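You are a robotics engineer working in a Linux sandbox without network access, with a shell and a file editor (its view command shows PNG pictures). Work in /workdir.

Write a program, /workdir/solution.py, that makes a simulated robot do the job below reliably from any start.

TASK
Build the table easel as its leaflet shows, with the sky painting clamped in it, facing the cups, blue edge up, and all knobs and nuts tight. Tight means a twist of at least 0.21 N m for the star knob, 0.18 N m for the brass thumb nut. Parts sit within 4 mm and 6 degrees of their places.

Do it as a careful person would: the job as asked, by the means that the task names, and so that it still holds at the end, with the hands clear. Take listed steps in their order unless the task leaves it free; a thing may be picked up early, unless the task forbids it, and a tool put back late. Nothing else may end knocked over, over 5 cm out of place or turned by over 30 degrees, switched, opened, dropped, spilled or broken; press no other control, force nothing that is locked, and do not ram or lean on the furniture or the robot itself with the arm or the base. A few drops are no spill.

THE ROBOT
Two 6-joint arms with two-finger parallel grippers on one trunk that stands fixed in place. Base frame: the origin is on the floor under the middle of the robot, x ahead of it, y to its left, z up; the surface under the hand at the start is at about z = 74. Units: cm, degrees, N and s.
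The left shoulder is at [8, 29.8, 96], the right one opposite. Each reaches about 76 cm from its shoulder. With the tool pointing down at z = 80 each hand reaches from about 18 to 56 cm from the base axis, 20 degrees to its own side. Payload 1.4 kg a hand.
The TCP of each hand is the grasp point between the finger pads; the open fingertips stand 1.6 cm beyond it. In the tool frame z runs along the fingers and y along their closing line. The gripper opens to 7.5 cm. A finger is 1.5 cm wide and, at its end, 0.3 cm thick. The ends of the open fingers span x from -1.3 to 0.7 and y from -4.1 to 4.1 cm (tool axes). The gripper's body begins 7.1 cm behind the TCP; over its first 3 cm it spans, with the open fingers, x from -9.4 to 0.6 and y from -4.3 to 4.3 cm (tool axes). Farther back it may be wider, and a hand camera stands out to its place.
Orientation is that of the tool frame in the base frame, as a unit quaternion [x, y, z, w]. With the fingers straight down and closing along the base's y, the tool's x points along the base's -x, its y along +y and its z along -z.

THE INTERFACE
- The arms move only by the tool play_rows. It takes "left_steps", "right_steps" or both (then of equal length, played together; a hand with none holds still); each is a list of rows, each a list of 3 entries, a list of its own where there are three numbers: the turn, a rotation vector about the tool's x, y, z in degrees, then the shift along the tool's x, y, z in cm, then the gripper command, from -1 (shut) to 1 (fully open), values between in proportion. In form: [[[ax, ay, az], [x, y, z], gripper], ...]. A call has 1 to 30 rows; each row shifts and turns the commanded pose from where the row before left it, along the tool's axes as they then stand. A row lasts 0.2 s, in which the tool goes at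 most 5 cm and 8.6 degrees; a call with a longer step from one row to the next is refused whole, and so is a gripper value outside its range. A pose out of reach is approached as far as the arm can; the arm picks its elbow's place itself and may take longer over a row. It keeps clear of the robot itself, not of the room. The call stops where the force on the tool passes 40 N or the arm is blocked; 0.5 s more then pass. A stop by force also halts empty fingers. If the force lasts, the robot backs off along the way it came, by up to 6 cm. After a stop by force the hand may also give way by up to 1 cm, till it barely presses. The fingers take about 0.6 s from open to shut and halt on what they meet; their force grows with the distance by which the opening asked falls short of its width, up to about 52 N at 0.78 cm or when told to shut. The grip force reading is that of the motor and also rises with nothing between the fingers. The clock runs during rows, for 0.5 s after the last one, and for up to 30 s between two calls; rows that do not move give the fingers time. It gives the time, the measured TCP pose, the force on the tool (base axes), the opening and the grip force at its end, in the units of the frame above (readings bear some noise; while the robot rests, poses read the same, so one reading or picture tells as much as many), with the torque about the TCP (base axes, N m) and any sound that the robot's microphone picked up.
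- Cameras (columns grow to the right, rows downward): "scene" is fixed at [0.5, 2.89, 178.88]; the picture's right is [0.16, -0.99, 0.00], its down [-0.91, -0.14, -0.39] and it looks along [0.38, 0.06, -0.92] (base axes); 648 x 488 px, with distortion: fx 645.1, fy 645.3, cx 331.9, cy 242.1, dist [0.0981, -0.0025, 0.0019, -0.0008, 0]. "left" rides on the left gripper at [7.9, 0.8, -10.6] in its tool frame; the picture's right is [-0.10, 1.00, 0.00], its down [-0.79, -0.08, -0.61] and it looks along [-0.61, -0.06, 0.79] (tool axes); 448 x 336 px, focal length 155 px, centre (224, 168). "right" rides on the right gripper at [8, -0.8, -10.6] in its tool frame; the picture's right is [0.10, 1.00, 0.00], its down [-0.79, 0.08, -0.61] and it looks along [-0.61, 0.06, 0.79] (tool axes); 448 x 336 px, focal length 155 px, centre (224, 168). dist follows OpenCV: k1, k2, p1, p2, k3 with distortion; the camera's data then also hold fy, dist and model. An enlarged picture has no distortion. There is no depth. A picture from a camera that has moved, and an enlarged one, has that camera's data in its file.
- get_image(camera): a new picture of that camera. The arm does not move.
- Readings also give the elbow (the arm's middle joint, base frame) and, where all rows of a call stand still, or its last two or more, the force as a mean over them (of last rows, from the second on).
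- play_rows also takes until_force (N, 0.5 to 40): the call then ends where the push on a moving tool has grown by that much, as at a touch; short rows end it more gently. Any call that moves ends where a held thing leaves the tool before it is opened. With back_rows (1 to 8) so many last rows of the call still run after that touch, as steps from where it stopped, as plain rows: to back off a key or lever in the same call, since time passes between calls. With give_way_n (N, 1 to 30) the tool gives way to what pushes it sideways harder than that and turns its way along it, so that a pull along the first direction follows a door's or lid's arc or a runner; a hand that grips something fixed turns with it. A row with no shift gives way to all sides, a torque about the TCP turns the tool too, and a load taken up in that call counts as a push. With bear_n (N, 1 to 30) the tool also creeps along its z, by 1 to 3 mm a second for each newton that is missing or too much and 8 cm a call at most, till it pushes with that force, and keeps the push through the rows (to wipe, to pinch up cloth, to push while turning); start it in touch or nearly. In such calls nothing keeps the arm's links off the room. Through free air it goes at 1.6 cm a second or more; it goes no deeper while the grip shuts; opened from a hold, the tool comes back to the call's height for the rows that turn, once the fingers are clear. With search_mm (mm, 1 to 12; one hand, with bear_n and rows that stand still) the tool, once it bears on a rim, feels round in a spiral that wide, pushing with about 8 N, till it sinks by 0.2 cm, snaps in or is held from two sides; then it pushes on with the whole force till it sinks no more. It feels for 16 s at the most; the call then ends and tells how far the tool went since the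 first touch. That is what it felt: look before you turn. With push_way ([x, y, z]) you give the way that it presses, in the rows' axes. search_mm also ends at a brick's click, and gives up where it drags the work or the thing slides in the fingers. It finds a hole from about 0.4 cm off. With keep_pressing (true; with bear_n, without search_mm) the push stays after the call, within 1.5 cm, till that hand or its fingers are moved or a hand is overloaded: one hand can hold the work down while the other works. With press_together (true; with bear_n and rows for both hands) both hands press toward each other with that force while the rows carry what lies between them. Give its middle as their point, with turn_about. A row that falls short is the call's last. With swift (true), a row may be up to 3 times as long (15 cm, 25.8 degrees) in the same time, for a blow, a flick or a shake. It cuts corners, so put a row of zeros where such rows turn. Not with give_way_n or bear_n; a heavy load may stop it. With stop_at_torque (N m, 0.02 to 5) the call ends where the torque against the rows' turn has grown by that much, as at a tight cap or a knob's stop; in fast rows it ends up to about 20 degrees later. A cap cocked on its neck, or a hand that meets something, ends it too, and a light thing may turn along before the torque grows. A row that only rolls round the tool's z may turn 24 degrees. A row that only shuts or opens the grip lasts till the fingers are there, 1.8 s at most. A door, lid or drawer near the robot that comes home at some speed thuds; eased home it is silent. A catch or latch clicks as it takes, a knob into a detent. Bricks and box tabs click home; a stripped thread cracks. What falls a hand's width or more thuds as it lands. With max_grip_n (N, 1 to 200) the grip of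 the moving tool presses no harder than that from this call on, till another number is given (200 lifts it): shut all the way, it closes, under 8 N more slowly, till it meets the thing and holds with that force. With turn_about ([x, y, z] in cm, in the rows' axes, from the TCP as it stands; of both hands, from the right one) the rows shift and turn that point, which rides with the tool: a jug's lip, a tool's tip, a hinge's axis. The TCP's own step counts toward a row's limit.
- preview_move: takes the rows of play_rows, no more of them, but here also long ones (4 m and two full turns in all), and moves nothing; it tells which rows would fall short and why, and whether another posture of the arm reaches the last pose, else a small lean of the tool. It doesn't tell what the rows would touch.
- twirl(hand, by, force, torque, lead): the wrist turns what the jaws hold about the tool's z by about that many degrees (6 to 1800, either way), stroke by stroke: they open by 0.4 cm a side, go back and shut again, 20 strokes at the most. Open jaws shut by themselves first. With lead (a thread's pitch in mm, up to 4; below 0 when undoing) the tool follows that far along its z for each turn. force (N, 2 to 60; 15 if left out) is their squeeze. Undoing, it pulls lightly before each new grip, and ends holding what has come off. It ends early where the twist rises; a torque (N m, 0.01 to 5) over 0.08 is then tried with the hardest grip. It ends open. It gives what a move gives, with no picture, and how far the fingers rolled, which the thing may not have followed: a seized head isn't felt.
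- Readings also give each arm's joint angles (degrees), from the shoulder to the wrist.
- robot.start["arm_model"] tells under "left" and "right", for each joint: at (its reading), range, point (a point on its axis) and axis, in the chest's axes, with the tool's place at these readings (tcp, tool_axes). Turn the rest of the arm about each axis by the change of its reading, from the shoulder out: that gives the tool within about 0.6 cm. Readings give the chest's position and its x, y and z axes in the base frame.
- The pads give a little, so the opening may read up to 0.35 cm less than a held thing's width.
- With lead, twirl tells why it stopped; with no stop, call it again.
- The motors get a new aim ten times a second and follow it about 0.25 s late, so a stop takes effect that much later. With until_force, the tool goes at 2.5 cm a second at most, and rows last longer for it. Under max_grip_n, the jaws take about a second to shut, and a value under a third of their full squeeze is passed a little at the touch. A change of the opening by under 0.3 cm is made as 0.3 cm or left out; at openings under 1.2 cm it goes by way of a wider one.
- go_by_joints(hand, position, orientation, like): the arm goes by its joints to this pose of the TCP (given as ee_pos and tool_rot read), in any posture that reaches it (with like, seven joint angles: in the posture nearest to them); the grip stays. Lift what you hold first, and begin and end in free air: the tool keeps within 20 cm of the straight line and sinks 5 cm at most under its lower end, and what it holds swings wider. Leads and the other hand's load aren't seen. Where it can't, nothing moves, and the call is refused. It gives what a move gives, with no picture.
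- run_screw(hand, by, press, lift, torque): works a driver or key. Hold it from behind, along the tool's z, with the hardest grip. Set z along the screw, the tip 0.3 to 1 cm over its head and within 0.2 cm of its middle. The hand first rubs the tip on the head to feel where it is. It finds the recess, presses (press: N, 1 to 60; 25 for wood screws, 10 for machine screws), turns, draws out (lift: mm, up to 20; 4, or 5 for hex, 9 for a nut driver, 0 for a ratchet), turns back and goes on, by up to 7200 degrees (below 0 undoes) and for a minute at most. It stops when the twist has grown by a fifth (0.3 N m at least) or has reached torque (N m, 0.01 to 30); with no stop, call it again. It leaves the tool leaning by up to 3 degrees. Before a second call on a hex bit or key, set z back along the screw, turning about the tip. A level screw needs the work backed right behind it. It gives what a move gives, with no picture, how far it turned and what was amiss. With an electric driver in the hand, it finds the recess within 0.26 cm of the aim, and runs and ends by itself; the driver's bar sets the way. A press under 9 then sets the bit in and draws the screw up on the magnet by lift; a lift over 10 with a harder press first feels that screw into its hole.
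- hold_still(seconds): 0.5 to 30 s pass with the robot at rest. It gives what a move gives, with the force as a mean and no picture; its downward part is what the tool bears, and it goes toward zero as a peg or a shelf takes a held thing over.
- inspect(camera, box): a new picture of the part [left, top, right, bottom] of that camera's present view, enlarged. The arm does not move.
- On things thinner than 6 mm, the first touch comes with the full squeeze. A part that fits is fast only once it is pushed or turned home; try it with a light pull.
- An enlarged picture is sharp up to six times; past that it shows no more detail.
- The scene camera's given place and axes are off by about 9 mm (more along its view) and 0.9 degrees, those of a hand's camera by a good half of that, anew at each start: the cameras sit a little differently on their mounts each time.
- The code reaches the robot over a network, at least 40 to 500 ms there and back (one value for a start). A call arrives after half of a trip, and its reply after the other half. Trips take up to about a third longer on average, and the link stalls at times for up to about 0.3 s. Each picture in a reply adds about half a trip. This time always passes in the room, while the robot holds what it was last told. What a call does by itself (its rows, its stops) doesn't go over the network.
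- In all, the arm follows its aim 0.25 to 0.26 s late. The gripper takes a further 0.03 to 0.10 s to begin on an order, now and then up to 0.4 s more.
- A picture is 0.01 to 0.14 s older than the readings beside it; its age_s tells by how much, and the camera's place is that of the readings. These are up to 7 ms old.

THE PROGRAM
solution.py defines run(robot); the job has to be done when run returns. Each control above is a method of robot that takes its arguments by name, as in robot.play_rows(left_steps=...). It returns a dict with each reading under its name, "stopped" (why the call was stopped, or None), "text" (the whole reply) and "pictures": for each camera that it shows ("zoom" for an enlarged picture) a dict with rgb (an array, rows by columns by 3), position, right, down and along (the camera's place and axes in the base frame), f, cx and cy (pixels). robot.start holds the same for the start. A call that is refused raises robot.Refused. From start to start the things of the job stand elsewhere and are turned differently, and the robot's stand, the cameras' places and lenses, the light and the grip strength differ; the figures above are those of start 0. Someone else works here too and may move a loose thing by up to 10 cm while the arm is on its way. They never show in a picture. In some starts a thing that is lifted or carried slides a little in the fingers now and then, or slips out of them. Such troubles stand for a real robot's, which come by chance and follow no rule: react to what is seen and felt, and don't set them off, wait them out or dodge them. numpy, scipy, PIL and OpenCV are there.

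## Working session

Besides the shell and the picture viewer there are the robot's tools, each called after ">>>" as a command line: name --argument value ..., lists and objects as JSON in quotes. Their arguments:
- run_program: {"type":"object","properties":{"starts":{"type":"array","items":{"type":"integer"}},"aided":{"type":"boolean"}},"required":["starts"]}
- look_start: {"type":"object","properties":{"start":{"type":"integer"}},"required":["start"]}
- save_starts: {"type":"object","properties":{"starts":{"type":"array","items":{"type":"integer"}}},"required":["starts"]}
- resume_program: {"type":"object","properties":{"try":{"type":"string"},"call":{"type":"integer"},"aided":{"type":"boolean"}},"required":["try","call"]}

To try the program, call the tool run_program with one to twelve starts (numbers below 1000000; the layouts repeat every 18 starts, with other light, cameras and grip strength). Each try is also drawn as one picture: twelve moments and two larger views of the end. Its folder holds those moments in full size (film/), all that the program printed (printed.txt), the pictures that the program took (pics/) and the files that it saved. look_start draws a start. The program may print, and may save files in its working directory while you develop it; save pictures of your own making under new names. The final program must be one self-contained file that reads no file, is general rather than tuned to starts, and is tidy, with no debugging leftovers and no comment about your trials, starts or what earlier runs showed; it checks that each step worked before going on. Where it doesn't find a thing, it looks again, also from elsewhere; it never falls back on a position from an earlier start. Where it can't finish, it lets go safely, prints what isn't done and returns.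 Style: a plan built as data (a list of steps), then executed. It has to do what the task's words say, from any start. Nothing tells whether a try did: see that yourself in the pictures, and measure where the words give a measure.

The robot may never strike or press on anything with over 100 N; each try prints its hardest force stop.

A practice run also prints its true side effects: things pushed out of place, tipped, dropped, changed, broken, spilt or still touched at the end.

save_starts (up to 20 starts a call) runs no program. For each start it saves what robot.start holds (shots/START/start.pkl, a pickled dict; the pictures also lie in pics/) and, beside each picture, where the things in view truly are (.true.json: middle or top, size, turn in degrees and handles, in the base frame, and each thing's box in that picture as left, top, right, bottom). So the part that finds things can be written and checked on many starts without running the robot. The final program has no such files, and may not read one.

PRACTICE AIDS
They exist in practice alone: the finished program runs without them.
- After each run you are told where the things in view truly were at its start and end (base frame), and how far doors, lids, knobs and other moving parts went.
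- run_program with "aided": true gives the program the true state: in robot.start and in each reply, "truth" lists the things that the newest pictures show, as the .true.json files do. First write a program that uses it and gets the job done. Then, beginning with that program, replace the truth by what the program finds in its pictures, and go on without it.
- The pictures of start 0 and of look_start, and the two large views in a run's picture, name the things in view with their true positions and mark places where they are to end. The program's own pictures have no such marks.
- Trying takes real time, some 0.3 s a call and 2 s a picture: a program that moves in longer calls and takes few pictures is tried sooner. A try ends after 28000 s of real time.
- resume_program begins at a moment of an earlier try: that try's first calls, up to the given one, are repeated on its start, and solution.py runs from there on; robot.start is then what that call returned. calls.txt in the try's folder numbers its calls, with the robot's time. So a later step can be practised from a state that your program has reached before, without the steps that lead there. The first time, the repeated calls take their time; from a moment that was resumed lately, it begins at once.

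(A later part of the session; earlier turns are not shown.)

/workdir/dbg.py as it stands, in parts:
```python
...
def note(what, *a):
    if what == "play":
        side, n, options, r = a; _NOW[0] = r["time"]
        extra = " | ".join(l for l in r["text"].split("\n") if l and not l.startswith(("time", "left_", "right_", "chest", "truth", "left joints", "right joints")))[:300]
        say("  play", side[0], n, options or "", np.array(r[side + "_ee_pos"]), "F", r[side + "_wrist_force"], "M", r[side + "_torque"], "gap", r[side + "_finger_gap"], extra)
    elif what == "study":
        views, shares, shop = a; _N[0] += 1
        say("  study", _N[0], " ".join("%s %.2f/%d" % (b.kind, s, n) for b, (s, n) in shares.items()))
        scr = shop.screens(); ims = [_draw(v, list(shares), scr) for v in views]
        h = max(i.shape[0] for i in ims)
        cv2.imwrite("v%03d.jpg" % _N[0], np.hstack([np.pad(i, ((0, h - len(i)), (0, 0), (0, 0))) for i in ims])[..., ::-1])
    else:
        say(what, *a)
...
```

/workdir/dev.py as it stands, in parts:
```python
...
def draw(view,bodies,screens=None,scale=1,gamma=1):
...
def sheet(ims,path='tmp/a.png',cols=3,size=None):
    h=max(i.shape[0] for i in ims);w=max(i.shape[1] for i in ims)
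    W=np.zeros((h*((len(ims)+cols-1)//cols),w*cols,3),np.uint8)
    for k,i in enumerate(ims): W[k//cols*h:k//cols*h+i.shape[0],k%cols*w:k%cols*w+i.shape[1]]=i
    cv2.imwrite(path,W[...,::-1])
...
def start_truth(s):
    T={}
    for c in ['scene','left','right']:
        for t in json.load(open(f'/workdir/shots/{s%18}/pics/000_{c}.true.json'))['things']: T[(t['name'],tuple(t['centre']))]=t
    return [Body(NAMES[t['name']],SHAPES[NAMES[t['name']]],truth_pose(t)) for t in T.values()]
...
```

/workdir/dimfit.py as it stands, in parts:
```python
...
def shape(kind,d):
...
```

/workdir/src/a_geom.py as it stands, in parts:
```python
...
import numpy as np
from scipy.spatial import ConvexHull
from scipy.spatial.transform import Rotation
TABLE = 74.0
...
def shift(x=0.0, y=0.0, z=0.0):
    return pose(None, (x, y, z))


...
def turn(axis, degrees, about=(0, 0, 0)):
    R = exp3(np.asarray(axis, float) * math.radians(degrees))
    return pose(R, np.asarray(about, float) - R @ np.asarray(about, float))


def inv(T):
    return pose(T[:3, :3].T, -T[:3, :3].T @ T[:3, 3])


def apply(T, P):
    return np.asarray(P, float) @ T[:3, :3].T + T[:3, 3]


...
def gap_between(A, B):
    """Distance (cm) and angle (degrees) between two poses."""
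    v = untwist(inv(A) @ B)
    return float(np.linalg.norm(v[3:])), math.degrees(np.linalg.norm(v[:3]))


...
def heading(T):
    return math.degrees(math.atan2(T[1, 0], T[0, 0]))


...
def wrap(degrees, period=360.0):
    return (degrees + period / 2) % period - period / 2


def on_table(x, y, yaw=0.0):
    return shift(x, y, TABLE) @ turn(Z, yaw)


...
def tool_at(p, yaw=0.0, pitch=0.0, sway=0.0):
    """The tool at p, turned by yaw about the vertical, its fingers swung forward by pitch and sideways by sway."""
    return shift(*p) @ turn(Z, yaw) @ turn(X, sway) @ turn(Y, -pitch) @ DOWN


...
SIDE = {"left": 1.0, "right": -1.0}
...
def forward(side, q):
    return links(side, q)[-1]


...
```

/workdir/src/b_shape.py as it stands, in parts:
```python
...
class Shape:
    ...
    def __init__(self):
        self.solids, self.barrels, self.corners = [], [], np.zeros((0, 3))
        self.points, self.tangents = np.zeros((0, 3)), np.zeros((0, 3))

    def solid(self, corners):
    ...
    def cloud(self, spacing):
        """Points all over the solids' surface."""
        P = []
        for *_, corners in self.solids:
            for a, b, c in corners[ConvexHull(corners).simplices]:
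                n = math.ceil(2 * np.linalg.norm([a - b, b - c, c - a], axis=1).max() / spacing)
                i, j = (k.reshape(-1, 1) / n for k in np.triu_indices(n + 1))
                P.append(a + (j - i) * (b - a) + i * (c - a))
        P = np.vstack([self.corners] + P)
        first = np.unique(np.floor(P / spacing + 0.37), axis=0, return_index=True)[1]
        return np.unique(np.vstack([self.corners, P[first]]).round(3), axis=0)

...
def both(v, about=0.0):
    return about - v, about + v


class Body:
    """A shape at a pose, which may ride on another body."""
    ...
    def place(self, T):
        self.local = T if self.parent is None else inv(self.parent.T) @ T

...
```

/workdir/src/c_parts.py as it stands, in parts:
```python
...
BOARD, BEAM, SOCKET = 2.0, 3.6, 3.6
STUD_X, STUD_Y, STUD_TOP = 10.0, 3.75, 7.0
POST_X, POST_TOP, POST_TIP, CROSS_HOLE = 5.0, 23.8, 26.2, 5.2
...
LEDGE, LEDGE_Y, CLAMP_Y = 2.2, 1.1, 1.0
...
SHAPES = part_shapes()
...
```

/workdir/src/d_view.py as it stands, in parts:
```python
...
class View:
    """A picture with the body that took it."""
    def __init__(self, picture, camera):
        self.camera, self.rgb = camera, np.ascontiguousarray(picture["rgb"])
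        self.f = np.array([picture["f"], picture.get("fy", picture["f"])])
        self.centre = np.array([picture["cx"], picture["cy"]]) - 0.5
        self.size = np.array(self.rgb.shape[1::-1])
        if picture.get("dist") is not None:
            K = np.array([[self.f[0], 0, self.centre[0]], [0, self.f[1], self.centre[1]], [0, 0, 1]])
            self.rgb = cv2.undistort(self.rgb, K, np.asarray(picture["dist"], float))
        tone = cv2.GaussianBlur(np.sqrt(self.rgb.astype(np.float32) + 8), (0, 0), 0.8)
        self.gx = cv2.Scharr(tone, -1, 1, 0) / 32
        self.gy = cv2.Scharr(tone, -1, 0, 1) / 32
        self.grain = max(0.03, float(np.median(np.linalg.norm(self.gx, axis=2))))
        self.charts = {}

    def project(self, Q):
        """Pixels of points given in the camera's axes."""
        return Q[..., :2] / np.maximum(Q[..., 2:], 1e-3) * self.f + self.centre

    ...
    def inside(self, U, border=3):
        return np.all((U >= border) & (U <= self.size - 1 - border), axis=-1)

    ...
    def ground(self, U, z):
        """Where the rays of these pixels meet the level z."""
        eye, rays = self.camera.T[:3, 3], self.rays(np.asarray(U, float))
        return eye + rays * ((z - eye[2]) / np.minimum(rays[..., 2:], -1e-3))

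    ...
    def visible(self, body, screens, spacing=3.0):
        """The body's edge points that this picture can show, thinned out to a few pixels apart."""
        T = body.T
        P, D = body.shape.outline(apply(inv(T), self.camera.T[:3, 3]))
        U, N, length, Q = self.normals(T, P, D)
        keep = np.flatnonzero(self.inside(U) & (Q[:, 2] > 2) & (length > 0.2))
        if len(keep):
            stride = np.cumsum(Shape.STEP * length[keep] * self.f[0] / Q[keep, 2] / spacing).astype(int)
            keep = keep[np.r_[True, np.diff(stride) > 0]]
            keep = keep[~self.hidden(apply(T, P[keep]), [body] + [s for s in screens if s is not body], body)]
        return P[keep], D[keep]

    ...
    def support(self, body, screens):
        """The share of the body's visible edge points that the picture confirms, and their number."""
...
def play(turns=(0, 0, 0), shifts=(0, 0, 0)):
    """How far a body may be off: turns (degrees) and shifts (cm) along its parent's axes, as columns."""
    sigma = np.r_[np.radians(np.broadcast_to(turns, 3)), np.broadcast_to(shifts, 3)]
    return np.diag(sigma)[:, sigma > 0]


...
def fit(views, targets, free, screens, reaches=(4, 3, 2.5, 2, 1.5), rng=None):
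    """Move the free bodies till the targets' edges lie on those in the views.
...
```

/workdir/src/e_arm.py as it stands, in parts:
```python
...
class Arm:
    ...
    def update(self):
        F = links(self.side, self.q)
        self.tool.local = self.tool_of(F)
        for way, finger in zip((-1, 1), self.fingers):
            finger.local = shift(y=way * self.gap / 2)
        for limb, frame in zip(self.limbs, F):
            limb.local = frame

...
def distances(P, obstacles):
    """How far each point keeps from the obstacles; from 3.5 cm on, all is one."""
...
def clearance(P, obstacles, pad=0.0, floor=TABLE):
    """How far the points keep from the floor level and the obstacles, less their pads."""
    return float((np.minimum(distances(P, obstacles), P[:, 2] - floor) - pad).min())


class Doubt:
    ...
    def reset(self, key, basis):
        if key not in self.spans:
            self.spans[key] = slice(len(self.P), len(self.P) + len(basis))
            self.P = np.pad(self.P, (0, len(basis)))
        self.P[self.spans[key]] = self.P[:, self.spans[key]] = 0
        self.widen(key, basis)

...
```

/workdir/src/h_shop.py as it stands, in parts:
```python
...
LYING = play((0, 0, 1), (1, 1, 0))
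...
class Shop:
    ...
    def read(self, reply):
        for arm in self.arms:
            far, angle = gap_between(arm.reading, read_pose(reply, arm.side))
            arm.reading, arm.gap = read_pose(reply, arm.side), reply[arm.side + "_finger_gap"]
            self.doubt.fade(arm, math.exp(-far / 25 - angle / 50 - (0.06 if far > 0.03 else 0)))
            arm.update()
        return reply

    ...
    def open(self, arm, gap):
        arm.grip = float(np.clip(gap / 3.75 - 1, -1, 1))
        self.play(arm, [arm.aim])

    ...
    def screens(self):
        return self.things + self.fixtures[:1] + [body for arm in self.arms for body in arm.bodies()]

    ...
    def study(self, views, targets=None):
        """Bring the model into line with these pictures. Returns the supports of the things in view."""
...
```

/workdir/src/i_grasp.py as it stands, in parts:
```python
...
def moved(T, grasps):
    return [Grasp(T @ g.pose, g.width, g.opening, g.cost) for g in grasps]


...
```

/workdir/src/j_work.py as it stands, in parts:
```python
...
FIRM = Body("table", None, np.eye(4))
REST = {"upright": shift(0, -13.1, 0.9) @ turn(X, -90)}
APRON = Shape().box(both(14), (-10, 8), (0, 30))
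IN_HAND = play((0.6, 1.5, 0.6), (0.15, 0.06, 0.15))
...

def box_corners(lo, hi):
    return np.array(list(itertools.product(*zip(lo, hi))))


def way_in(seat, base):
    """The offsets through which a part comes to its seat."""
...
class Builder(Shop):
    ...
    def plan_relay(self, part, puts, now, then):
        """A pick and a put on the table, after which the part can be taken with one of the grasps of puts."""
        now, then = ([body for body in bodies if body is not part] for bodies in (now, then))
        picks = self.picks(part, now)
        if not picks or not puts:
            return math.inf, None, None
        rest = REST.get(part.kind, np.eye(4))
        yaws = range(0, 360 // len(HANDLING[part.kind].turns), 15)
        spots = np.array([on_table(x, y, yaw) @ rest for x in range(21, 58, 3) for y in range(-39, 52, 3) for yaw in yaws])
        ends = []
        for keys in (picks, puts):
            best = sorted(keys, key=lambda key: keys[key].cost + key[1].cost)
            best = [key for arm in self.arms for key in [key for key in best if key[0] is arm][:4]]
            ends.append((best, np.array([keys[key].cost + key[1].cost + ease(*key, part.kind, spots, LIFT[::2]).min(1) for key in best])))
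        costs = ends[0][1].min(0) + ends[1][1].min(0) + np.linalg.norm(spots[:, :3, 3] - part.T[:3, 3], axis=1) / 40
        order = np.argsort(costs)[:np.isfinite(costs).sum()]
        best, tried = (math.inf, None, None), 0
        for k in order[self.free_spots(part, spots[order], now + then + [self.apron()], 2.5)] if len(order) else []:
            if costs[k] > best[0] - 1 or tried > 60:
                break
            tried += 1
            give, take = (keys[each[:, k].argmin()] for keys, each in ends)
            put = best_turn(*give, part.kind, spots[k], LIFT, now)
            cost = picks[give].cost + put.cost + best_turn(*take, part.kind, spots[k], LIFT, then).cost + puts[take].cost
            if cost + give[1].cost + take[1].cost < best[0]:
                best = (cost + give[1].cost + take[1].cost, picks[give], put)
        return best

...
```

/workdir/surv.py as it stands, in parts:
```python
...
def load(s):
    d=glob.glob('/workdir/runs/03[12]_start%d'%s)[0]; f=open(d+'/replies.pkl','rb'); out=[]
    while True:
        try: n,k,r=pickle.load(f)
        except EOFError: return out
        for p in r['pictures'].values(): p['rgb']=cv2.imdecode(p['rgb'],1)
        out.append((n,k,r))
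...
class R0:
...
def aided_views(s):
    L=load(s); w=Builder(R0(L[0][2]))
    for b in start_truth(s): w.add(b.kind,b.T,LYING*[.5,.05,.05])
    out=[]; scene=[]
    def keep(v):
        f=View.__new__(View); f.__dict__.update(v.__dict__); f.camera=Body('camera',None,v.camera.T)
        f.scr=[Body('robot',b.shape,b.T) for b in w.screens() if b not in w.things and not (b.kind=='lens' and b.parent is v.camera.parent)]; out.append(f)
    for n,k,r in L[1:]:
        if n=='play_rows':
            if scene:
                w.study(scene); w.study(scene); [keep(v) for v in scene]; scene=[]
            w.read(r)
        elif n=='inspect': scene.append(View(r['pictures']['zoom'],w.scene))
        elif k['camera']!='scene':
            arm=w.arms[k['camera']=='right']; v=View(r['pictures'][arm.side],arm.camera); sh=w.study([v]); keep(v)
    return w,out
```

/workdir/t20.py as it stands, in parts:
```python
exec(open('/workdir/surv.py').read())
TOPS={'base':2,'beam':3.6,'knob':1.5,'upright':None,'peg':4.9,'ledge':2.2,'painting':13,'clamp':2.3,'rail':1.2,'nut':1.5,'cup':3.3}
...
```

```bash
cd /workdir; git init -q . 2>/dev/null; printf 'runs\nshots\ntmp\npics\nstart0\n__pycache__\n' > .gitignore; git add -A >/dev/null 2>&1; git -c user.name=a -c user.email=a@b commit -qm "before detection" ; mv src/j_work.py src/k_work.py; mv src/i_grasp.py src/j_grasp.py
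cat > src/g_find.py <<'E'


# ---------------------------------------------------------------- finding things in pictures

# Tints are the logarithms of red / green, blue / green and green, less those of the mat: the usual ones and their spread.
MAT = np.array([(0, 0, 0), (0.035, 0.05, 0.8)])
PALE_WOOD = np.array([(0.28, -0.12, 0.05), (0.07, 0.1, 0.35)])
DARK_WOOD = np.array([(0.32, -0.06, -0.5), (0.1, 0.1, 0.4)])
BRASS = np.array([(0.3, -0.65, -0.3), (0.12, 0.25, 0.5)])
BLACK = np.array([(0.11, 0.11, -0.8), (0.06, 0.07, 0.4)])
STEEL = np.array([(0.105, 0.1, -0.1), (0.04, 0.05, 0.8)])
WHITE = np.array([(0.12, 0.11, 0.25), (0.05, 0.07, 0.3)])
Face = collections.namedtuple("Face", "tint height length width")
FACES = {"base": Face(PALE_WOOD, BOARD, 25, 14.5), "beam": Face(DARK_WOOD, BEAM, 24, 4), "ledge": Face(PALE_WOOD, LEDGE, 21, 5.6),
         "clamp": Face(DARK_WOOD, 2.3, 15, 5.8), "upright": Face(PALE_WOOD, 1.8, 1.8, 23.6), "rail": Face(PALE_WOOD, 1.2, 13.6, 2.4),
         "painting": Face(WHITE, 13.8, 18, 1.8), "cup": Face(STEEL, 3.0, 4.2, 4.2), "knob": Face(BLACK, 1.4, 3, 3),
         "nut": Face(BRASS, 1.4, 2.6, 2.6), "peg": Face(STEEL, 4.4, 1.4, 1.4)}
REST = {kind: np.eye(4) for kind in FACES} | {"upright": shift(0, -11.8, 0.9) @ turn(X, -90), "painting": shift(z=0.8)}
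CELL = 0.4
AREA = np.stack(np.meshgrid(np.arange(10, 80, CELL), np.arange(-50, 62, CELL), indexing="ij"), -1)


def likeness(tints, usual):
    return np.exp(-0.5 * (((tints - usual[0]) / usual[1]) ** 2).sum(-1))


class Sight(View):
    """A view that is kept for later, with its camera and the robot fixed as they stood."""

    def __init__(self, view, robot):
        self.__dict__.update(view.__dict__, camera=Body("camera", None, view.camera.T), charts={})
        self.robot = [Body("robot", body.shape, body.T) for body in robot if body.kind != "lens" or body.parent is not view.camera.parent]
        self.blind = self.cover(self.robot)
        levels = np.log(cv2.GaussianBlur(self.rgb, (0, 0), 0.8).astype(np.float32) + 6)
        self.tints = np.dstack([levels[..., 0] - levels[..., 1], levels[..., 2] - levels[..., 1], levels[..., 1]])
        green = self.tints[::3, ::3][(self.tints[::3, ::3] * (1, 1, -1) < (-0.05, -0.01, -4.3)).all(-1)]
        self.tints -= np.median(green, 0) if len(green) > 200 else np.float32((-0.12, -0.1, 5.2))

    def cover(self, bodies):
        """The pixels in which these bodies hide the table, and a rim round them."""
        U = np.stack(np.meshgrid(*(np.arange(2, n, 4) for n in self.size)), -1)
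        hidden = self.hidden(self.ground(U, TABLE).reshape(-1, 3), bodies).reshape(U.shape[:2])
        return cv2.resize(cv2.dilate(hidden.astype(np.uint8), np.ones((3, 3))), tuple(self.size), interpolation=cv2.INTER_NEAREST) > 0

    def sample(self, image, P):
        """What an image of this view has at the points, and how sharply it shows them: not at all where it doesn't."""
        Q = apply(inv(self.camera.T), P)
        U = self.project(Q)
        u, v = np.moveaxis(np.clip(U + 0.5, 0, self.size - 1).astype(int), -1, 0)
        sharp = np.minimum(self.f[0] * Q[..., 2] / (Q * Q).sum(-1), 8) ** 2
        return image[v, u], sharp * (self.inside(U, 1) & (Q[..., 2] > 2) & ~self.blind[v, u])


def mean_over(sights, images, P, unseen):
    total, weight = unseen, 1.0
    for sight, image in zip(sights, images):
        values, sharp = sight.sample(image, P)
        total, weight = total + values * sharp, weight + sharp
    return total / weight


def level(z, grid=AREA):
    return np.dstack([grid, np.full(grid.shape[:2], TABLE + z)])


def candidates(kind, sights, others):
    """Poses on the table at which a patch of the right size and tint lies, the likeliest first, with their scores."""
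    face = FACES[kind]
    chart = mean_over(sights, [likeness(sight.tints, face.tint) for sight in sights], level(face.height), 0.25)
    if others:
        taken = distances(level(1.0).reshape(-1, 3), others) < 0.2
        chart[taken.reshape(chart.shape)] = 0.0
    n = math.ceil(math.hypot(face.length, face.width) / 2 / CELL) + 3
    offsets = np.stack(np.meshgrid(*[np.arange(-n, n + 1) * CELL] * 2, indexing="ij"), -1)
    yaws = [0] if face.length == face.width else range(0, 180, 3)
    scores = []
    for yaw in yaws:
        off = np.abs(offsets @ turn(Z, yaw)[:2, :2])
        out = np.linalg.norm(off, axis=2) - face.width / 2 if len(yaws) == 1 else (off - (face.length / 2, face.width / 2)).max(2)
        inner, rim = np.clip(0.5 - out / CELL, 0, 1), np.clip(1.5 - np.abs(out - 0.8) / CELL, 0, 1)
        scores.append(cv2.filter2D(chart.astype(np.float32), -1, inner / inner.sum() - 0.8 * rim / rim.sum()))
    best, way = np.max(scores, 0), np.argmax(scores, 0)
    peaks = np.argwhere((best == cv2.dilate(best, np.ones((7, 7)))) & (best > 0.1))
    peaks = sorted(map(tuple, peaks), key=lambda peak: -best[peak])
    return [(best[peak], on_table(*AREA[peak], yaws[way[peak]])) for peak in peaks]


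def blueness(sights, T):
    """How much bluer a painting at T is in front near its top than near its foot."""
    P = apply(T, [(x, -0.9, z) for z in (11.5, 3.5) for x in (-6, -3, 0, 3, 6)])
    facing = [sight for sight in sights if apply(inv(T), sight.camera.T[:3, 3])[1] < -4]
    blue = mean_over(facing, [sight.tints[..., 1] for sight in facing], P, np.zeros(len(P)))
    return float(np.median(blue[:5]) - np.median(blue[5:]))


def try_at(body, riders, T, sights, others):
    """Fit the body, with what rides on it, to the sights that show it best, beginning at T. Returns its support."""
    body.local = T
    P = apply(T, body.shape.cloud(3.0))
    best = sorted(((sight.sample(sight.blind, P)[1].mean(), k) for k, sight in enumerate(sights)), reverse=True)[:5]
    shown = [sights[k] for sharp, k in best if sharp > 0.2]
    fit(shown, [body] + riders, {body: play((0, 0, 2), (0.5, 0.5, 0))}, others + riders, (5, 4, 3, 2, 1.5))
    each = np.array([(0, 0)] + [sight.support(part, others + riders + [body]) for sight in shown for part in [body] + riders])
    return each[:, 0] @ each[:, 1] / (each[:, 1].sum() + 10)


def find(body, riders, sights, others, near=None):
    """Search the sights for the body and leave it at its likeliest place. Returns how good a find that is."""
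    found = candidates(body.kind, sights, others)
    found = [(score, T) for score, T in found if near is None or gap_between(near, T)[0] < 26][:6]
    best = (0.0, body.local)
    for score, T in found:
        if 0.9 + score / 3 < best[0]:
            break
        for yaw in (0, 180) if body.kind in ("base", "ledge", "clamp", "upright", "painting") else (0,):
            merit = try_at(body, riders, T @ turn(Z, yaw) @ REST[body.kind], sights, others) + score / 3
            if body.kind == "painting":
                merit += np.clip(blueness(sights, body.T), -0.3, 0.3) - 0.3
            if clearance(apply(body.T, body.shape.cloud(1.0)), others, floor=0) < -0.4:
                merit = 0.0
            note("try", body.kind, round(float(score), 2), round(float(merit), 2), fmt(body.T))
            best = max(best, (merit, body.local), key=lambda item: item[0])
    body.local = best[1]
    return best[0]


class Clutter:
    """All on the table that is neither mat nor a known thing, as high as the sights leave room for."""

    GRID = np.stack(np.meshgrid(np.arange(10.0, 95), np.arange(-70.0, 66), indexing="ij"), -1)
    TOP = 28

    def __init__(self, sights, things):
        mats = [cv2.erode((likeness(sight.tints, MAT) > 0.3).astype(np.uint8), np.ones((2, 2))) for sight in sights]
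        strange = [(mat == 0) & ~sight.cover(things) for sight, mat in zip(sights, mats)]
        clear = np.array([mean_over(sights, mats, level(z + 0.4, self.GRID), 0.0) > 0.12 for z in range(self.TOP)])
        bare = cv2.morphologyEx(clear[0].astype(np.uint8), cv2.MORPH_OPEN, np.ones((3, 3)))
        self.table = cv2.fillConvexPoly(np.zeros_like(bare), cv2.convexHull(cv2.findNonZero(bare)), 1)
        odd = (mean_over(sights, strange, level(0.4, self.GRID), 0.0) > 0.5) & ~clear[0]
        odd &= distances(level(1.0, self.GRID).reshape(-1, 3), things).reshape(odd.shape) > 1.2
        odd = cv2.morphologyEx(odd * cv2.erode(self.table, np.ones((3, 3))), cv2.MORPH_OPEN, np.ones((2, 2))) > 0
        self.filled = np.moveaxis(odd & ~np.maximum.accumulate(clear, 0), 0, -1)
        self.room = distance_transform_edt(~np.pad(self.filled, ((0, 0), (0, 0), (0, 5)))) - 0.7
        self.corners = box_corners(np.r_[self.GRID[0, 0], TABLE], np.r_[self.GRID[-1, -1], TABLE + self.TOP])

    def distance(self, P):
        return map_coordinates(self.room, (P - self.corners[0] - (0, 0, 0.4)).T, order=1, mode="nearest")

    def bears(self, P):
        """Whether the table lies under the points."""
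        return map_coordinates(self.table, (P - self.corners[0]).T[:2], order=0) > 0
E
python - <<'E'
import re
p='/workdir/src/a_geom.py'; s=open(p).read()
s=s.replace("from scipy.spatial import ConvexHull","from scipy.ndimage import distance_transform_edt, map_coordinates\nfrom scipy.spatial import ConvexHull")
s=s.replace('''def on_table(''','''def box_corners(lo, hi):
    return np.array(list(itertools.product(*zip(lo, hi))))


def on_table(''')
open(p,'w').write(s)
p='/workdir/src/k_work.py'; s=open(p).read()
s=s.replace('''def box_corners(lo, hi):
    return np.array(list(itertools.product(*zip(lo, hi))))


''','').replace('''REST = {"upright": shift(0, -13.1, 0.9) @ turn(X, -90)}\n''','').replace("REST.get(part.kind, np.eye(4))","REST[part.kind]")
open(p,'w').write(s)
p='/workdir/src/b_shape.py'; s=open(p).read()
s=s.replace('''        self.points, self.tangents = np.zeros((0, 3)), np.zeros((0, 3))
''','''        self.points, self.tangents, self.clouds = np.zeros((0, 3)), np.zeros((0, 3)), {}
''').replace('''        """Points all over the solids' surface."""
        P = []''','''        """Points all over the solids' surface."""
        if spacing in self.clouds:
            return self.clouds[spacing]
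        P = []''').replace('''        return np.unique(np.vstack([self.corners, P[first]]).round(3), axis=0)''','''        return self.clouds.setdefault(spacing, np.unique(np.vstack([self.corners, P[first]]).round(3), axis=0))''')
open(p,'w').write(s)
p='/workdir/src/d_view.py'; s=open(p).read()
s=s.replace("        self.charts = {}\n","        self.charts, self.robot = {}, []\n").replace("[body] + [s for s in screens if s is not body], body)","[body] + [s for s in screens if s is not body] + self.robot, body)")
open(p,'w').write(s)
E
cat > src/i_scout.py <<'E'


# ---------------------------------------------------------------- taking stock of the table

TILES = [box_corners((x, y, TABLE), (x + 32, y + 35, TABLE + 4)) for x in (13, 45) for y in (-45, -10, 25)]
TOUR = (((31, 45, 96), 0, -10), ((33, 30, 95), -75, 5), ((42, 22, 97), -10, 15), ((31, 10, 95), 60, -5), ((38, 2, 96), -40, 10))
KIT = ("base", "beam", "ledge", "clamp", "upright", "upright", "rail", "painting", "cup", "cup", "knob", "knob", "nut", "nut", "peg", "peg")
FOUND = 0.7


class Scout(Shop):
    """Finds the parts, and finds them again when they have been moved."""

    def __init__(self, robot):
        super().__init__(robot)
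        self.parts = [Body(kind, SHAPES[kind], np.eye(4)) for kind in KIT]
        self.base, self.clutter = self.parts[0], None

    def park(self, arm):
        home = forward(arm.side, (90 * SIDE[arm.side], 0, 82, 75, 0, 0))
        if gap_between(arm.reading, home)[0] > 8:
            self.travel(arm, home)

    def keep(self, views):
        self.study(views)
        return [Sight(view, [body for body in self.screens() if body.kind in ("robot", "lens")]) for view in views]

    def search(self, parts, sights, least):
        """Search the sights for these parts; those that are found become known things."""
        for part in parts:
            merit = find(part, [], sights, self.things)
            note("find", part.kind, round(float(merit), 2), fmt(part.T))
            if merit > least:
                self.things.append(part)
                self.doubt.reset(part, LYING * (1, 0.4, 0.4))

    def survey(self):
        for arm in self.arms:
            self.park(arm)
        views = [self.shoot(None, tile) for tile in TILES]
        self.search(self.parts[:7], self.keep(views), 0.8)
        for part in self.things:
            self.doubt.reset(part, LYING * (3, 3, 3))
        sights = self.keep(views)
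        for arm in self.arms:
            k = SIDE[arm.side]
            for (x, y, z), yaw, pitch in TOUR:
                self.travel(arm, tool_at((x, k * y, z), k * yaw, pitch))
                sights += self.keep([self.shoot(arm)])
            self.park(arm)
        scene = Body("camera", None, self.scene.T)
        for sight in sights[:len(TILES)]:
            sight.camera = scene
        for sight in sights[len(TILES):]:
            fit([sight], self.things, {sight.camera: play(0.7, 0.5)}, self.things, rng=self.rng)
            sight.charts = {}
        self.things = []
        self.search(self.parts, sights, FOUND)
        self.clutter = Clutter(sights, self.things)
        return sights
E
cat > t21.py <<'E'
exec(open('/workdir/surv.py').read())
VERB=len(sys.argv)==2
def fmt(T): return "%s %.0f"%(T[:3,3].round(1),heading(T))
def note(what,*a):
    if VERB and what in('try','find'): print(what,*a)
    if VERB and what=='study': print(what," ".join("%s %.2f/%d" % (b.kind, s, n) for b, (s, n) in a[1].items()))
    if what=='find': MER[a[0]].append(a[1])
class Off(Scout):
    def __init__(w,s):
        w.L=load(s); super().__init__(R0(w.L[0][2])); w.i=1
    def park(w,arm): pass
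    def travel(w,arm,T): pass
    def shoot(w,arm=None,around=None):
        while True:
            n,k,r=w.L[w.i]; w.i+=1
            if n=='play_rows': w.read(r)
            elif n=='inspect': return View(r['pictures']['zoom'],w.scene)
            elif k['camera']!='scene': return View(r['pictures'][arm.side],arm.camera)
ims=[]
for s in map(int,sys.argv[1:]):
    MER=collections.defaultdict(list)
    t=time.time(); w=Off(s); sights=w.survey(); truth=start_truth(s); out=[]
    for b in w.parts:
        if b not in w.things: out.append('%s MISSING'%b.kind); continue
        o=min((o for o in truth if o.kind==b.kind),key=lambda o:gap_between(o.T,b.T)[0]); d=gap_between(o.T,b.T)[0]
        a=0 if FACES[b.kind].length==FACES[b.kind].width else wrap(heading(o.T)-heading(b.T),180 if b.kind in('beam','rail') else 360)
        if d>1.2 or abs(a)>4: out.append('%s OFF %.1f %.0f'%(b.kind,d,a))
    print(s,'%.0fs'%(time.time()-t),out,' '.join('%s %.2f'%(k[:2],min(v[-KIT.count(k):])) for k,v in MER.items()),flush=True)
    c=w.clutter; h=c.filled.sum(2); im=np.where(c.table[...,None]>0,(60,110,60),(0,0,0)).astype(np.uint8)
    im[h>0]=cv2.applyColorMap((h*9).astype(np.uint8),cv2.COLORMAP_JET)[...,::-1][h>0]
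    im[distances(level(1,c.GRID).reshape(-1,3),w.things).reshape(h.shape)<.3]=255
    im=cv2.resize(im[::-1,::-1],None,fx=3,fy=3,interpolation=0); cv2.putText(im,str(s),(3,15),0,.5,(255,255,0)); ims.append(im)
sheet(ims,'tmp/h%s.png'%sys.argv[1])
E
python t21.py 36 | cut -c1-150
```

```text
study 
try base 0.45 0.66 [33.9 13.9 74. ] 86
try base 0.45 0.89 [33.9 14.4 74. ] -94
try base 0.31 0.27 [ 29.9 -37.7  74. ] 173
try base 0.31 0.26 [ 30.2 -37.7  74. ] -7
try base 0.29 0.51 [28.3  9.1 74. ] 176
try base 0.29 0.55 [28.3  9.1 74. ] -4
try base 0.28 0.41 [ 22.6 -36.9  74. ] -1
try base 0.28 0.39 [ 22.6 -36.9  74. ] 179
try base 0.26 0.46 [34.4 20.7 74. ] 86
try base 0.26 0.52 [34.4 20.7 74. ] -94
try base 0.2 0.16 [ 26.6 -32.6  74. ] 89
try base 0.2 0.15 [ 26.7 -33.1  74. ] -92
find base 0.89 [33.9 14.4 74. ] -94
try beam 0.25 0.38 [31.9 -9.7 74. ] 93
try beam 0.24 0.0 [31.7 -5.1 74. ] 93
try beam 0.23 0.3 [71.5 36.6 74. ] 86
try beam 0.21 0.41 [70.8 27.4 74. ] 88
try beam 0.2 0.47 [70.5 18.4 74. ] 89
try beam 0.19 0.38 [61.8 25.4 74. ] 90
find beam 0.47 [70.5 18.4 74. ] 89
try ledge 0.35 0.25 [ 24.5 -41.2  74. ] 1
try ledge 0.35 0.42 [ 24.3 -41.   74. ] 179
try ledge 0.33 0.24 [ 40.1 -36.6  74. ] 86
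try ledge 0.33 0.33 [ 39.7 -37.3  74. ] -95
try ledge 0.31 0.31 [ 24.5 -33.8  74. ] 1
try ledge 0.31 0.53 [ 24.3 -33.7  74. ] 179
try ledge 0.31 0.23 [ 31.8 -42.1  74. ] 172
try ledge 0.31 0.37 [ 31.6 -42.1  74. ] -1
try ledge 0.27 0.31 [ 31.7 -34.3  74. ] 0
try ledge 0.27 0.35 [ 31.6 -33.6  74. ] -179
try ledge 0.26 0.16 [ 44.  -45.3  74. ] 119
try ledge 0.26 0.2 [ 44.1 -45.4  74. ] -60
find ledge 0.53 [ 24.3 -33.7  74. ] 179
try clamp 0.37 0.72 [ 33.5 -10.5  74. ] 93
try clamp 0.37 0.82 [ 33.5 -10.6  74. ] -87
try clamp 0.22 0.33 [66.4 19.1 74. ] 153
try clamp 0.22 0.32 [66.4 19.1 74. ] -27
try clamp 0.22 0.28 [64.4 17.  74. ] 95
try clamp 0.22 0.28 [64.4 17.  74. ] -84
try clamp 0.2 0.29 [73.7 40.2 74. ] 85
try clamp 0.2 0.35 [73.9 40.2 74. ] -93
try clamp 0.19 0.27 [67.1 34.9 74. ] 6
try clamp 0.19 0.27 [67.1 34.9 74. ] -174
try clamp 0.19 0.32 [67.3 12.3 74. ] 148
try clamp 0.19 0.31 [67.2 12.4 74. ] -32
find clamp 0.82 [ 33.5 -10.6  74. ] -87
try upright 0.51 0.42 [ 41.1 -50.9  74.9] 1
try upright 0.51 0.38 [ 40.8 -27.1  74.9] -179
try upright 0.45 0.28 [ 41.1 -61.6  74.9] 0
try upright 0.45 0.32 [ 41.  -37.9  74.9] -180
try upright 0.45 0.37 [ 41.1 -54.9  74.9] 1
try upright 0.45 0.37 [ 41.  -31.9  74.9] -180
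try upright 0.41 0.44 [25.3  8.5 74.9] 176
try upright 0.41 0.47 [ 23.7 -15.   74.9] -4
try upright 0.39 0.31 [ 42.3 -40.4  74.9] 98
try upright 0.39 0.29 [ 19.1 -43.6  74.9] -83
try upright 0.37 0.36 [24.5  4.5 74.9] 178
try upright 0.37 0.38 [ 23.5 -19.2  74.9] -2
find upright 0.47 [ 23.7 -15.   74.9] -4
try upright 0.51 0.42 [ 41.1 -50.9  74.9] 1
try upright 0.51 0.38 [ 40.8 -27.1  74.9] -179
try upright 0.45 0.28 [ 41.1 -61.6  74.9] 0
try upright 0.45 0.32 [ 41.  -37.9  74.9] -180
try upright 0.45 0.37 [ 41.1 -54.9  74.9] 1
try upright 0.45 0.37 [ 41.  -31.9  74.9] -180
try upright 0.41 0.44 [25.3  8.5 74.9] 176
try upright 0.41 0.47 [ 23.7 -15.   74.9] -4
try upright 0.39 0.31 [ 42.3 -40.4  74.9] 98
try upright 0.39 0.29 [ 19.1 -43.6  74.9] -83
try upright 0.37 0.36 [24.5  4.5 74.9] 178
try upright 0.37 0.38 [ 23.5 -19.2  74.9] -2
find upright 0.47 [ 23.7 -15.   74.9] -4
try rail 0.67 0.72 [ 41.3 -41.   74. ] 90
try rail 0.65 0.61 [ 25.9 -44.   74. ] -1
try rail 0.57 0.55 [ 41.  -35.5  74. ] 93
try rail 0.56 0.85 [24.2 -8.4 74. ] 86
try rail 0.5 0.39 [47.7 24.9 74. ] 85
try rail 0.5 0.39 [47.7 21.2 74. ] 95
find rail 0.85 [24.2 -8.4 74. ] 86
study base 0.96/750 clamp 0.96/660 rail 0.81/337
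study base 0.79/270 clamp 0.76/21 rail 0.00/0
study base 0.99/169 clamp 0.84/38
study base 0.91/128 clamp 0.91/127
study base 0.99/210 clamp 0.98/116 rail 0.86/59
study base 0.93/80 clamp 0.98/121 rail 0.90/110
study base 0.82/99 clamp 0.92/124 rail 0.97/90
study base 0.90/42 clamp 0.86/92 rail 0.80/20
study base 0.86/162 clamp 0.94/144
study base 0.96/109 clamp 0.87/149 rail 0.75/124
study base 0.96/210 clamp 0.96/89 rail 0.96/45
try base 0.78 0.9 [33.5 14.  74. ] 84
try base 0.78 1.2 [33.5 14.  74. ] -96
find base 1.2 [33.5 14.  74. ] -96
try beam 0.49 1.04 [17.8 13.7 74. ] 87
find beam 1.04 [17.8 13.7 74. ] 87
try ledge 0.58 0.6 [30.5 48.3 74. ] 11
try ledge 0.58 0.9 [30.6 48.2 74. ] -170
try ledge 0.4 0.42 [24.1 47.1 74. ] 10
try ledge 0.4 0.53 [24.2 47.  74. ] -170
try ledge 0.34 0.4 [ 24.9 -39.5  74. ] 178
try ledge 0.34 0.28 [ 24.7 -39.3  74. ] -4
try ledge 0.31 0.32 [ 38.4 -35.8  74. ] 88
try ledge 0.31 0.26 [ 38.3 -36.   74. ] -94
try ledge 0.3 0.25 [ 29.8 -40.4  74. ] 173
try ledge 0.3 0.24 [ 29.5 -40.7  74. ] -7
try ledge 0.29 0.35 [ 24.7 -32.1  74. ] 174
try ledge 0.29 0.31 [ 24.4 -32.   74. ] -3
find ledge 0.9 [30.6 48.2 74. ] -170
try clamp 0.47 0.95 [ 32.4 -10.4  74. ] 92
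try clamp 0.47 1.1 [ 32.4 -10.4  74. ] -88
find clamp 1.1 [ 32.4 -10.4  74. ] -88
try upright 0.69 1.04 [40.  37.6 74.9] 94
try upright 0.69 1.16 [16.2 36.1 74.9] -86
find upright 1.16 [16.2 36.1 74.9] -86
try upright 0.66 1.0 [40.  31.6 74.9] 91
try upright 0.66 0.98 [16.6 31.4 74.9] -90
try upright 0.49 0.4 [ 38.9 -50.   74.9] 0
try upright 0.49 0.43 [ 38.8 -26.4  74.9] -180
try upright 0.37 0.26 [ 39.2 -61.9  74.9] 1
try upright 0.37 0.3 [ 38.9 -38.2  74.9] 180
try upright 0.34 0.37 [25.   7.3 74.9] 174
try upright 0.34 0.0 [ 22.3 -16.7  74.9] -7
try upright 0.34 0.35 [24.3  2.9 74.9] 174
try upright 0.34 0.35 [ 22.1 -20.6  74.9] -6
try upright 0.34 0.32 [24.3 -0.7 74.9] 173
try upright 0.34 0.35 [ 21.7 -24.2  74.9] -6
find upright 1.0 [40.  31.6 74.9] 91
try rail 0.66 0.57 [ 39.2 -38.7  74. ] 88
try rail 0.62 1.03 [23.4 -8.1 74. ] 84
try rail 0.58 0.51 [ 39.2 -34.9  74. ] 91
try rail 0.5 0.44 [47.4 20.9 74. ] 88
try rail 0.45 0.48 [ 24.2 -42.3  74. ] 179
try rail 0.4 0.32 [ 15.1 -49.9  74. ] 92
find rail 1.03 [23.4 -8.1 74. ] 84
try painting 0.63 0.69 [ 43.4 -17.4  74.8] 93
try painting 0.63 0.99 [ 43.4 -17.4  74.8] -87
try painting 0.49 -0.02 [ 48.3 -50.1  74.8] 89
try painting 0.49 -0.03 [ 48.3 -50.1  74.8] -91
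try painting 0.37 0.03 [60.8 14.  74.8] 148
try painting 0.37 0.03 [60.9 14.  74.8] -32
try painting 0.36 0.09 [62.9 51.  74.8] 167
try painting 0.36 0.04 [62.9 51.  74.8] -13
try painting 0.36 0.07 [54.6 39.2 74.8] 87
try painting 0.36 0.05 [54.6 39.2 74.8] -93
try painting 0.36 0.09 [54.9 44.8 74.8] 87
try painting 0.36 0.08 [54.9 44.8 74.8] -93
find painting 0.99 [ 43.4 -17.4  74.8] -87
try cup 0.47 0.85 [59.  -3.7 74. ] 0
try cup 0.33 0.38 [79.8 19.2 74. ] 0
try cup 0.31 0.5 [53.3 61.5 74. ] 0
try cup 0.29 0.32 [68.2 42.1 74. ] -0
try cup 0.29 0.38 [62.  49.4 74. ] 0
try cup 0.28 0.29 [60.8 28.8 74. ] 0
find cup 0.85 [59.  -3.7 74. ] 0
try cup 0.33 0.38 [79.8 19.2 74. ] 0
try cup 0.31 0.5 [53.3 61.5 74. ] 0
try cup 0.29 0.32 [68.2 42.1 74. ] -0
try cup 0.29 0.38 [62.  49.4 74. ] 0
try cup 0.28 0.29 [60.8 28.8 74. ] 0
try cup 0.28 0.39 [ 58.9 -46.8  74. ] 0
find cup 0.5 [53.3 61.5 74. ] 0
try knob 0.52 0.88 [ 32.4 -26.1  74. ] -0
try knob 0.51 0.84 [ 26.4 -26.8  74. ] -0
try knob 0.48 0.0 [60.4 -6.2 74. ] -0
try knob 0.36 0.42 [53.1 56.2 74. ] -0
try knob 0.36 0.39 [49.9 56.7 74. ] 0
try knob 0.3 0.42 [51.4 61.5 74. ] -0
find knob 0.88 [ 32.4 -26.1  74. ] -0
try knob 0.51 0.84 [ 26.4 -26.8  74. ] -0
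try knob 0.48 0.0 [60.4 -6.2 74. ] -0
try knob 0.36 0.42 [53.1 56.2 74. ] -0
try knob 0.36 0.39 [49.9 56.7 74. ] 0
try knob 0.3 0.42 [51.4 61.5 74. ] -0
try knob 0.26 0.32 [56.9 59.9 74. ] -0
find knob 0.84 [ 26.4 -26.8  74. ] -0
try nut 0.5 0.87 [47.2 33.9 74. ] -0
try nut 0.49 0.66 [49.7  7.4 74. ] -0
try nut 0.32 0.33 [79.7 -1.9 74. ] -0
try nut 0.17 0.37 [ 43.9 -45.2  74. ] -0
try nut 0.14 0.26 [15.9 -0.5 74. ] 0
try nut 0.14 0.37 [ 41.2 -19.6  74. ] 0
find nut 0.87 [47.2 33.9 74. ] -0
try nut 0.49 0.66 [49.7  7.4 74. ] -0
try nut 0.32 0.33 [79.7 -1.9 74. ] -0
try nut 0.17 0.37 [ 43.9 -45.2  74. ] -0
try nut 0.14 0.26 [15.9 -0.5 74. ] 0
try nut 0.14 0.37 [ 41.2 -19.6  74. ] 0
try nut 0.13 0.37 [66.6 16.6 74. ] -0
find nut 0.66 [49.7  7.4 74. ] -0
try peg 0.58 0.93 [22.8 19.4 74. ] -0
try peg 0.56 0.9 [22.9 23.8 74. ] 0
try peg 0.51 0.22 [ 79.7 -13.3  74. ] -0
try peg 0.48 0.36 [77. 21. 74.] 0
try peg 0.47 0.53 [52.3 56.6 74. ] -0
try peg 0.46 0.36 [77.3  2.1 74. ] 0
find peg 0.93 [22.8 19.4 74. ] -0
try peg 0.56 0.9 [22.9 23.8 74. ] 0
try peg 0.51 0.22 [ 79.7 -13.3  74. ] -0
try peg 0.48 0.36 [77. 21. 74.] 0
try peg 0.47 0.53 [52.3 56.6 74. ] -0
try peg 0.46 0.36 [77.3  2.1 74. ] 0
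try peg 0.45 0.44 [79.7 28.1 74. ] -0
find peg 0.9 [22.9 23.8 74. ] 0
36 17s ['ledge OFF 1.5 2', 'upright OFF 25.1 -179', 'painting OFF 1.4 1', 'cup OFF 1.7 0', 'cup MISSING', 'knob OFF 1.2 0', 'nut OFF 1.6 0', 'nut MISSbash: git: command not found
```

```bash
cd /workdir; mkdir -p bak; cp -r src bak/src_$(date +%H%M); python - <<'E'
p='/workdir/src/g_find.py'; s=open(p).read()
a=s.index('Face = collections'); b=s.index('REST = ')
s=s[:a]+'''Face = collections.namedtuple("Face", "tint height length width holes")
FACES = {"base": Face(PALE_WOOD, BOARD, 25, 14.5, [(x, STUD_Y, BOARD + 0.4) for x in both(STUD_X)]),
         "beam": Face(DARK_WOOD, BEAM, 24, 4, []),
         "ledge": Face(PALE_WOOD, LEDGE, 21, 5.6, [(x, LEDGE_Y + 0.3, LEDGE) for x in both(POST_X)]),
         "clamp": Face(DARK_WOOD, 2.3, 15, 5.8, [(x, CLAMP_Y + 0.3, 2.3) for x in both(POST_X)]),
         "upright": Face(PALE_WOOD, 1.8, 1.8, 23.6, [(0, -0.9, CROSS_HOLE)]),
         "rail": Face(PALE_WOOD, 1.2, 13.6, 2.4, []),
         "painting": Face(WHITE, 13.8, 18, 1.8, []),
         "cup": Face(STEEL, 3.0, 4.2, 4.2, []),
         "knob": Face(BLACK, 1.4, 3, 3, []),
         "nut": Face(BRASS, 1.4, 2.6, 2.6, []),
         "peg": Face(STEEL, 4.4, 1.4, 1.4, [])}
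'''+s[b:]
s=s.replace('''        self.tints -= np.median(green, 0) if len(green) > 200 else np.float32((-0.12, -0.1, 5.2))
''','''        self.tints -= np.median(green, 0) if len(green) > 200 else np.float32((-0.12, -0.1, 5.2))
        self.mat = likeness(self.tints, MAT)
''').replace("    return np.exp(-0.5 * (((tints - usual[0]) / usual[1]) ** 2).sum(-1))","    return np.exp(-0.5 * np.square((tints - usual[0]) / usual[1], dtype=np.float32).sum(-1))")
s=s.replace('''    n = math.ceil(math.hypot(face.length''','''    mat = mean_over(sights, [sight.mat for sight in sights], level(min(face.height, 3)), 0.2)
    n = math.ceil(math.hypot(face.length''')
s=s.replace('''        scores.append(cv2.filter2D(chart.astype(np.float32), -1, inner / inner.sum() - 0.8 * rim / rim.sum()))
''','''        contrast = cv2.filter2D(chart.astype(np.float32), -1, inner / inner.sum() - 0.8 * rim / rim.sum())
        scores.append(contrast * np.minimum(1, cv2.filter2D(mat.astype(np.float32), -1, rim / rim.sum()) / 0.25))
''')
s=s.replace('''        if 0.9 + score / 3 < best[0]:
            break
        for yaw in (0, 180) if body.kind in ("base", "ledge", "clamp", "upright", "painting") else (0,):
            merit = try_at(body, riders, T @ turn(Z, yaw) @ REST[body.kind], sights, others) + score / 3
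''','''        if 0.85 + score / 3 < best[0]:
            break
        for yaw in (0, 180) if face.holes or body.kind == "painting" else (0,):
            merit = try_at(body, riders, T @ turn(Z, yaw) @ REST[body.kind], sights, others) + score / 3
            if face.holes and not riders:
                tints = [sight.sample(sight.tints, apply(body.T, face.holes)) for sight in sights]
                merit -= 0.15 * sum(likeness(tint, face.tint) @ sharp for tint, sharp in tints) / (1 + sum(sharp.sum() for _, sharp in tints))
''').replace("    best = (0.0, body.local)\n","    best, face = (0.0, body.local), FACES[body.kind]\n")
s=s.replace("(likeness(sight.tints, MAT) > 0.3)","(sight.mat > 0.3)")
open(p,'w').write(s)
p='/workdir/src/i_scout.py'; s=open(p).read()
a=s.index('        scene = Body("camera"'); 
s=s[:a]+'''        scene = Body("camera", None, self.scene.T)
        for sight in sights[:len(TILES)]:
            sight.camera = scene
        self.adjust(sights)
        self.things = []
        for parts, least in ((self.parts[:8], 0.8), (self.parts, 0.8), (self.parts, FOUND)):
            if any(part not in self.things for part in parts):
                self.search([part for part in parts if part not in self.things], sights, least)
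                self.adjust(sights)
        self.clutter = Clutter(sights, self.things)
        return sights

    def adjust(self, sights):
        """Bring the hands' sights and the loose things into line with each other and with the scene camera."""
        cameras = [sight.camera for sight in sights[len(TILES):]]
        for sight in sights[len(TILES):]:
            fit([sight], self.things, {sight.camera: play(0.5, 0.35)}, self.things, (4, 3, 2), self.rng)
            sight.charts = {}
        steps = block_diag(*[play(0.5, 0.35)] * len(cameras), *[LYING * (1, 0.3, 0.3)] * len(self.things))
        fit(sights, self.things, dict(zip(cameras + self.things, steps.reshape(-1, 6, steps.shape[1]))), self.things, (4, 3, 2))
'''
open(p,'w').write(s)
p='/workdir/src/a_geom.py'; s=open(p).read()
s=s.replace("from scipy.ndimage","from scipy.linalg import block_diag\nfrom scipy.ndimage")
open(p,'w').write(s)
p='/workdir/t21.py'; s=open(p).read()
s=s.replace("    for b in w.parts:\n","""    A=np.array([[b.T[:2,3],min((o for o in truth if o.kind==b.kind),key=lambda o:gap_between(o.T,b.T)[0]).T[:2,3]] for b in w.things]); A=A[np.linalg.norm(A[:,0]-A[:,1],axis=1)<4]
    M=cv2.estimateAffinePartial2D(A[:,1].copy(),A[:,0].copy(),method=cv2.LMEDS)[0]; ang=math.degrees(math.atan2(M[1,0],M[0,0])); out.append('gauge %s %.1f %.3f'%((M@(40,10,1)-(40,10)).round(1),ang,np.hypot(*M[0,:2])))
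    for o in truth: T=turn(Z,ang)@o.T; T[:2,3]=M@np.r_[o.T[:2,3],1]; o.local=T
    for b in w.parts:
""").replace("d>1.2 or abs(a)>4","d>.5 or abs(a)>3").replace("min(v[-KIT.count(k):])","min(v[-KIT.count(k):] if k!='' else v)")
open(p,'w').write(s)
E
export OMP_NUM_THREADS=1; (python t21.py 36 37 38 39 40 41 42 43 44 > tmp/o1.txt 2>&1 &  python t21.py 45 46 47 48 49 50 51 52 53 > tmp/o2.txt 2>&1; wait); cat tmp/o1.txt tmp/o2.txt | cut -c1-260
```

```text
36 26s ['gauge [ 0.2 -1. ] -1.8 1.001', 'upright OFF 23.8 -177', 'cup MISSING', 'nut MISSING'] ba 1.20 be 1.06 le 0.91 cl 1.10 up 0.94 ra 1.03 pa 0.97 cu 0.37 kn 0.90 nu 0.64 pe 0.87
37 23s ['gauge [-0.9  0.7] 0.7 1.001'] ba 1.03 be 1.17 le 1.17 cl 1.14 up 0.98 ra 1.09 pa 1.04 cu 1.05 kn 0.98 nu 0.85 pe 0.88
38 25s ['gauge [ 0.8 -0.4] -0.4 1.003'] ba 1.11 be 1.03 le 1.08 cl 1.11 up 1.13 ra 1.19 pa 0.88 cu 1.00 kn 0.80 nu 0.77 pe 0.79
39 25s ['gauge [0.1 0.2] 0.7 1.001', 'nut MISSING'] ba 1.03 be 1.09 le 1.08 cl 1.13 up 1.15 ra 1.22 pa 1.08 cu 0.89 kn 0.89 nu 0.44 pe 0.86
40 26s ['gauge [-0.6  0.5] 0.8 1.000'] ba 1.20 be 1.20 le 1.03 cl 1.17 up 1.08 ra 1.17 pa 0.94 cu 0.87 kn 0.75 nu 0.87 pe 0.85
41 26s ['gauge [-0.8 -0.1] -0.6 1.002', 'nut MISSING', 'peg MISSING'] ba 1.07 be 1.08 le 1.12 cl 1.10 up 1.18 ra 1.02 pa 0.99 cu 0.87 kn 0.94 nu 0.65 pe 0.68
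42 27s ['gauge [ 0.5 -0.1] 0.0 1.001', 'ledge MISSING'] ba 1.18 be 1.15 le 0.46 cl 1.07 up 1.15 ra 1.07 pa 1.14 cu 0.84 kn 0.85 nu 0.69 pe 0.73
43 25s ['gauge [ 1.1 -0.5] -0.7 1.003', 'beam MISSING', 'rail MISSING'] ba 1.15 be 0.64 le 1.03 cl 1.15 up 1.19 ra 0.55 pa 0.99 cu 1.04 kn 0.92 nu 0.81 pe 0.89
44 24s ['gauge [-1.2 -0.5] -0.5 1.001'] ba 1.00 be 1.11 le 1.10 cl 1.19 up 1.20 ra 1.12 pa 0.99 cu 1.00 kn 1.00 nu 0.81 pe 0.92
45 26s ['gauge [0.  0.1] -0.2 1.001'] ba 1.21 be 0.99 le 1.14 cl 1.18 up 1.10 ra 1.08 pa 1.00 cu 1.01 kn 1.01 nu 0.79 pe 0.87
46 26s ['gauge [-0.2 -0.3] -0.7 1.001'] ba 1.01 be 1.15 le 1.17 cl 1.12 up 1.05 ra 1.03 pa 1.05 cu 1.05 kn 1.06 nu 0.77 pe 0.90
Traceback (most recent call last):
  File "/workdir/t21.py", line 24, in <module>
    M=cv2.estimateAffinePartial2D(A[:,1].copy(),A[:,0].copy(),method=cv2.LMEDS)[0]; ang=math.degrees(math.atan2(M[1,0],M[0,0])); out.append('gauge %s %.1f %.3f'%((M@(40,10,1)-(40,10)).round(1),ang,np.hypot(*M[0,:2])))
                                                                                                                ~^^^^^
TypeError: 'NoneType' object is not subscriptable
```

```bash
cd /workdir; export OMP_NUM_THREADS=1; cat >> t21.py <<'E'
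if VERB:
    sheet([cv2.resize(draw(v,w.things,w.things),(448,336),interpolation=cv2.INTER_AREA)//(1+v.blind[...,None].astype(np.uint8) if len(v.blind)==336 else 1+cv2.resize(v.blind.astype(np.uint8),(448,336))[...,None]) for v in sights],cols=4)
E
sed -i 's/^    M=cv2.estimateAffinePartial2D(A\[:,1\].copy(),A\[:,0\].copy(),method=cv2.LMEDS)\[0\];/    M=cv2.estimateAffinePartial2D(A[:,1].copy(),A[:,0].copy(),method=cv2.LMEDS)[0] if len(A)>2 else np.eye(3)[:2];/; s/for b in w.things\]); A=A/for b in w.things]).reshape(-1,2,2); A=A/' t21.py; python t21.py 47 | grep -v try | cut -c1-150 | head -40
```

```text
study 
find base 0.17 [ 66.6 -20.8  74. ] -66
find beam 0.14 [ 70.2 -16.8  74. ] 114
find ledge 0.14 [ 71.4 -20.7  74. ] 114
find clamp 0.16 [ 72.5 -23.2  74. ] -66
find upright 0.14 [68.  -8.  74.9] -157
find upright 0.14 [68.  -8.  74.9] -157
find rail 0.05 [ 75.2 -24.4  74. ] 114
study 
study 
study 
study 
study 
study 
study 
study 
study 
study 
study 
find base 0.32 [31.   6.7 74. ] -90
find beam 0.43 [19.2 12.  74. ] 92
find ledge 0.78 [30.5 43.9 74. ] -163
find clamp 0.5 [ 36.1 -16.8  74. ] -78
find upright 0.51 [41.4 49.1 74.9] 107
find upright 0.51 [41.4 49.1 74.9] 107
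find rail 0.68 [ 18.7 -12.   74. ] 88
find painting 0.25 [60.9 10.7 74.8] 141
find base 0.32 [31.   6.7 74. ] -90
find beam 0.43 [19.2 12.  74. ] 92
find ledge 0.78 [30.5 43.9 74. ] -163
find clamp 0.5 [ 36.1 -16.8  74. ] -78
find upright 0.51 [41.4 49.1 74.9] 107
find upright 0.51 [41.4 49.1 74.9] 107
find rail 0.68 [ 18.7 -12.   74. ] 88
find painting 0.25 [60.9 10.7 74.8] 141
find cup 0.41 [ 30.  -30.5  74. ] -0
find cup 0.41 [ 30.  -30.5  74. ] -0
find knob 0.34 [ 17.6 -26.1  74. ] -0
find knob 0.34 [ 17.6 -26.1  74. ] -0
find nut 0.43 [56.1 21.  74. ] -0
```

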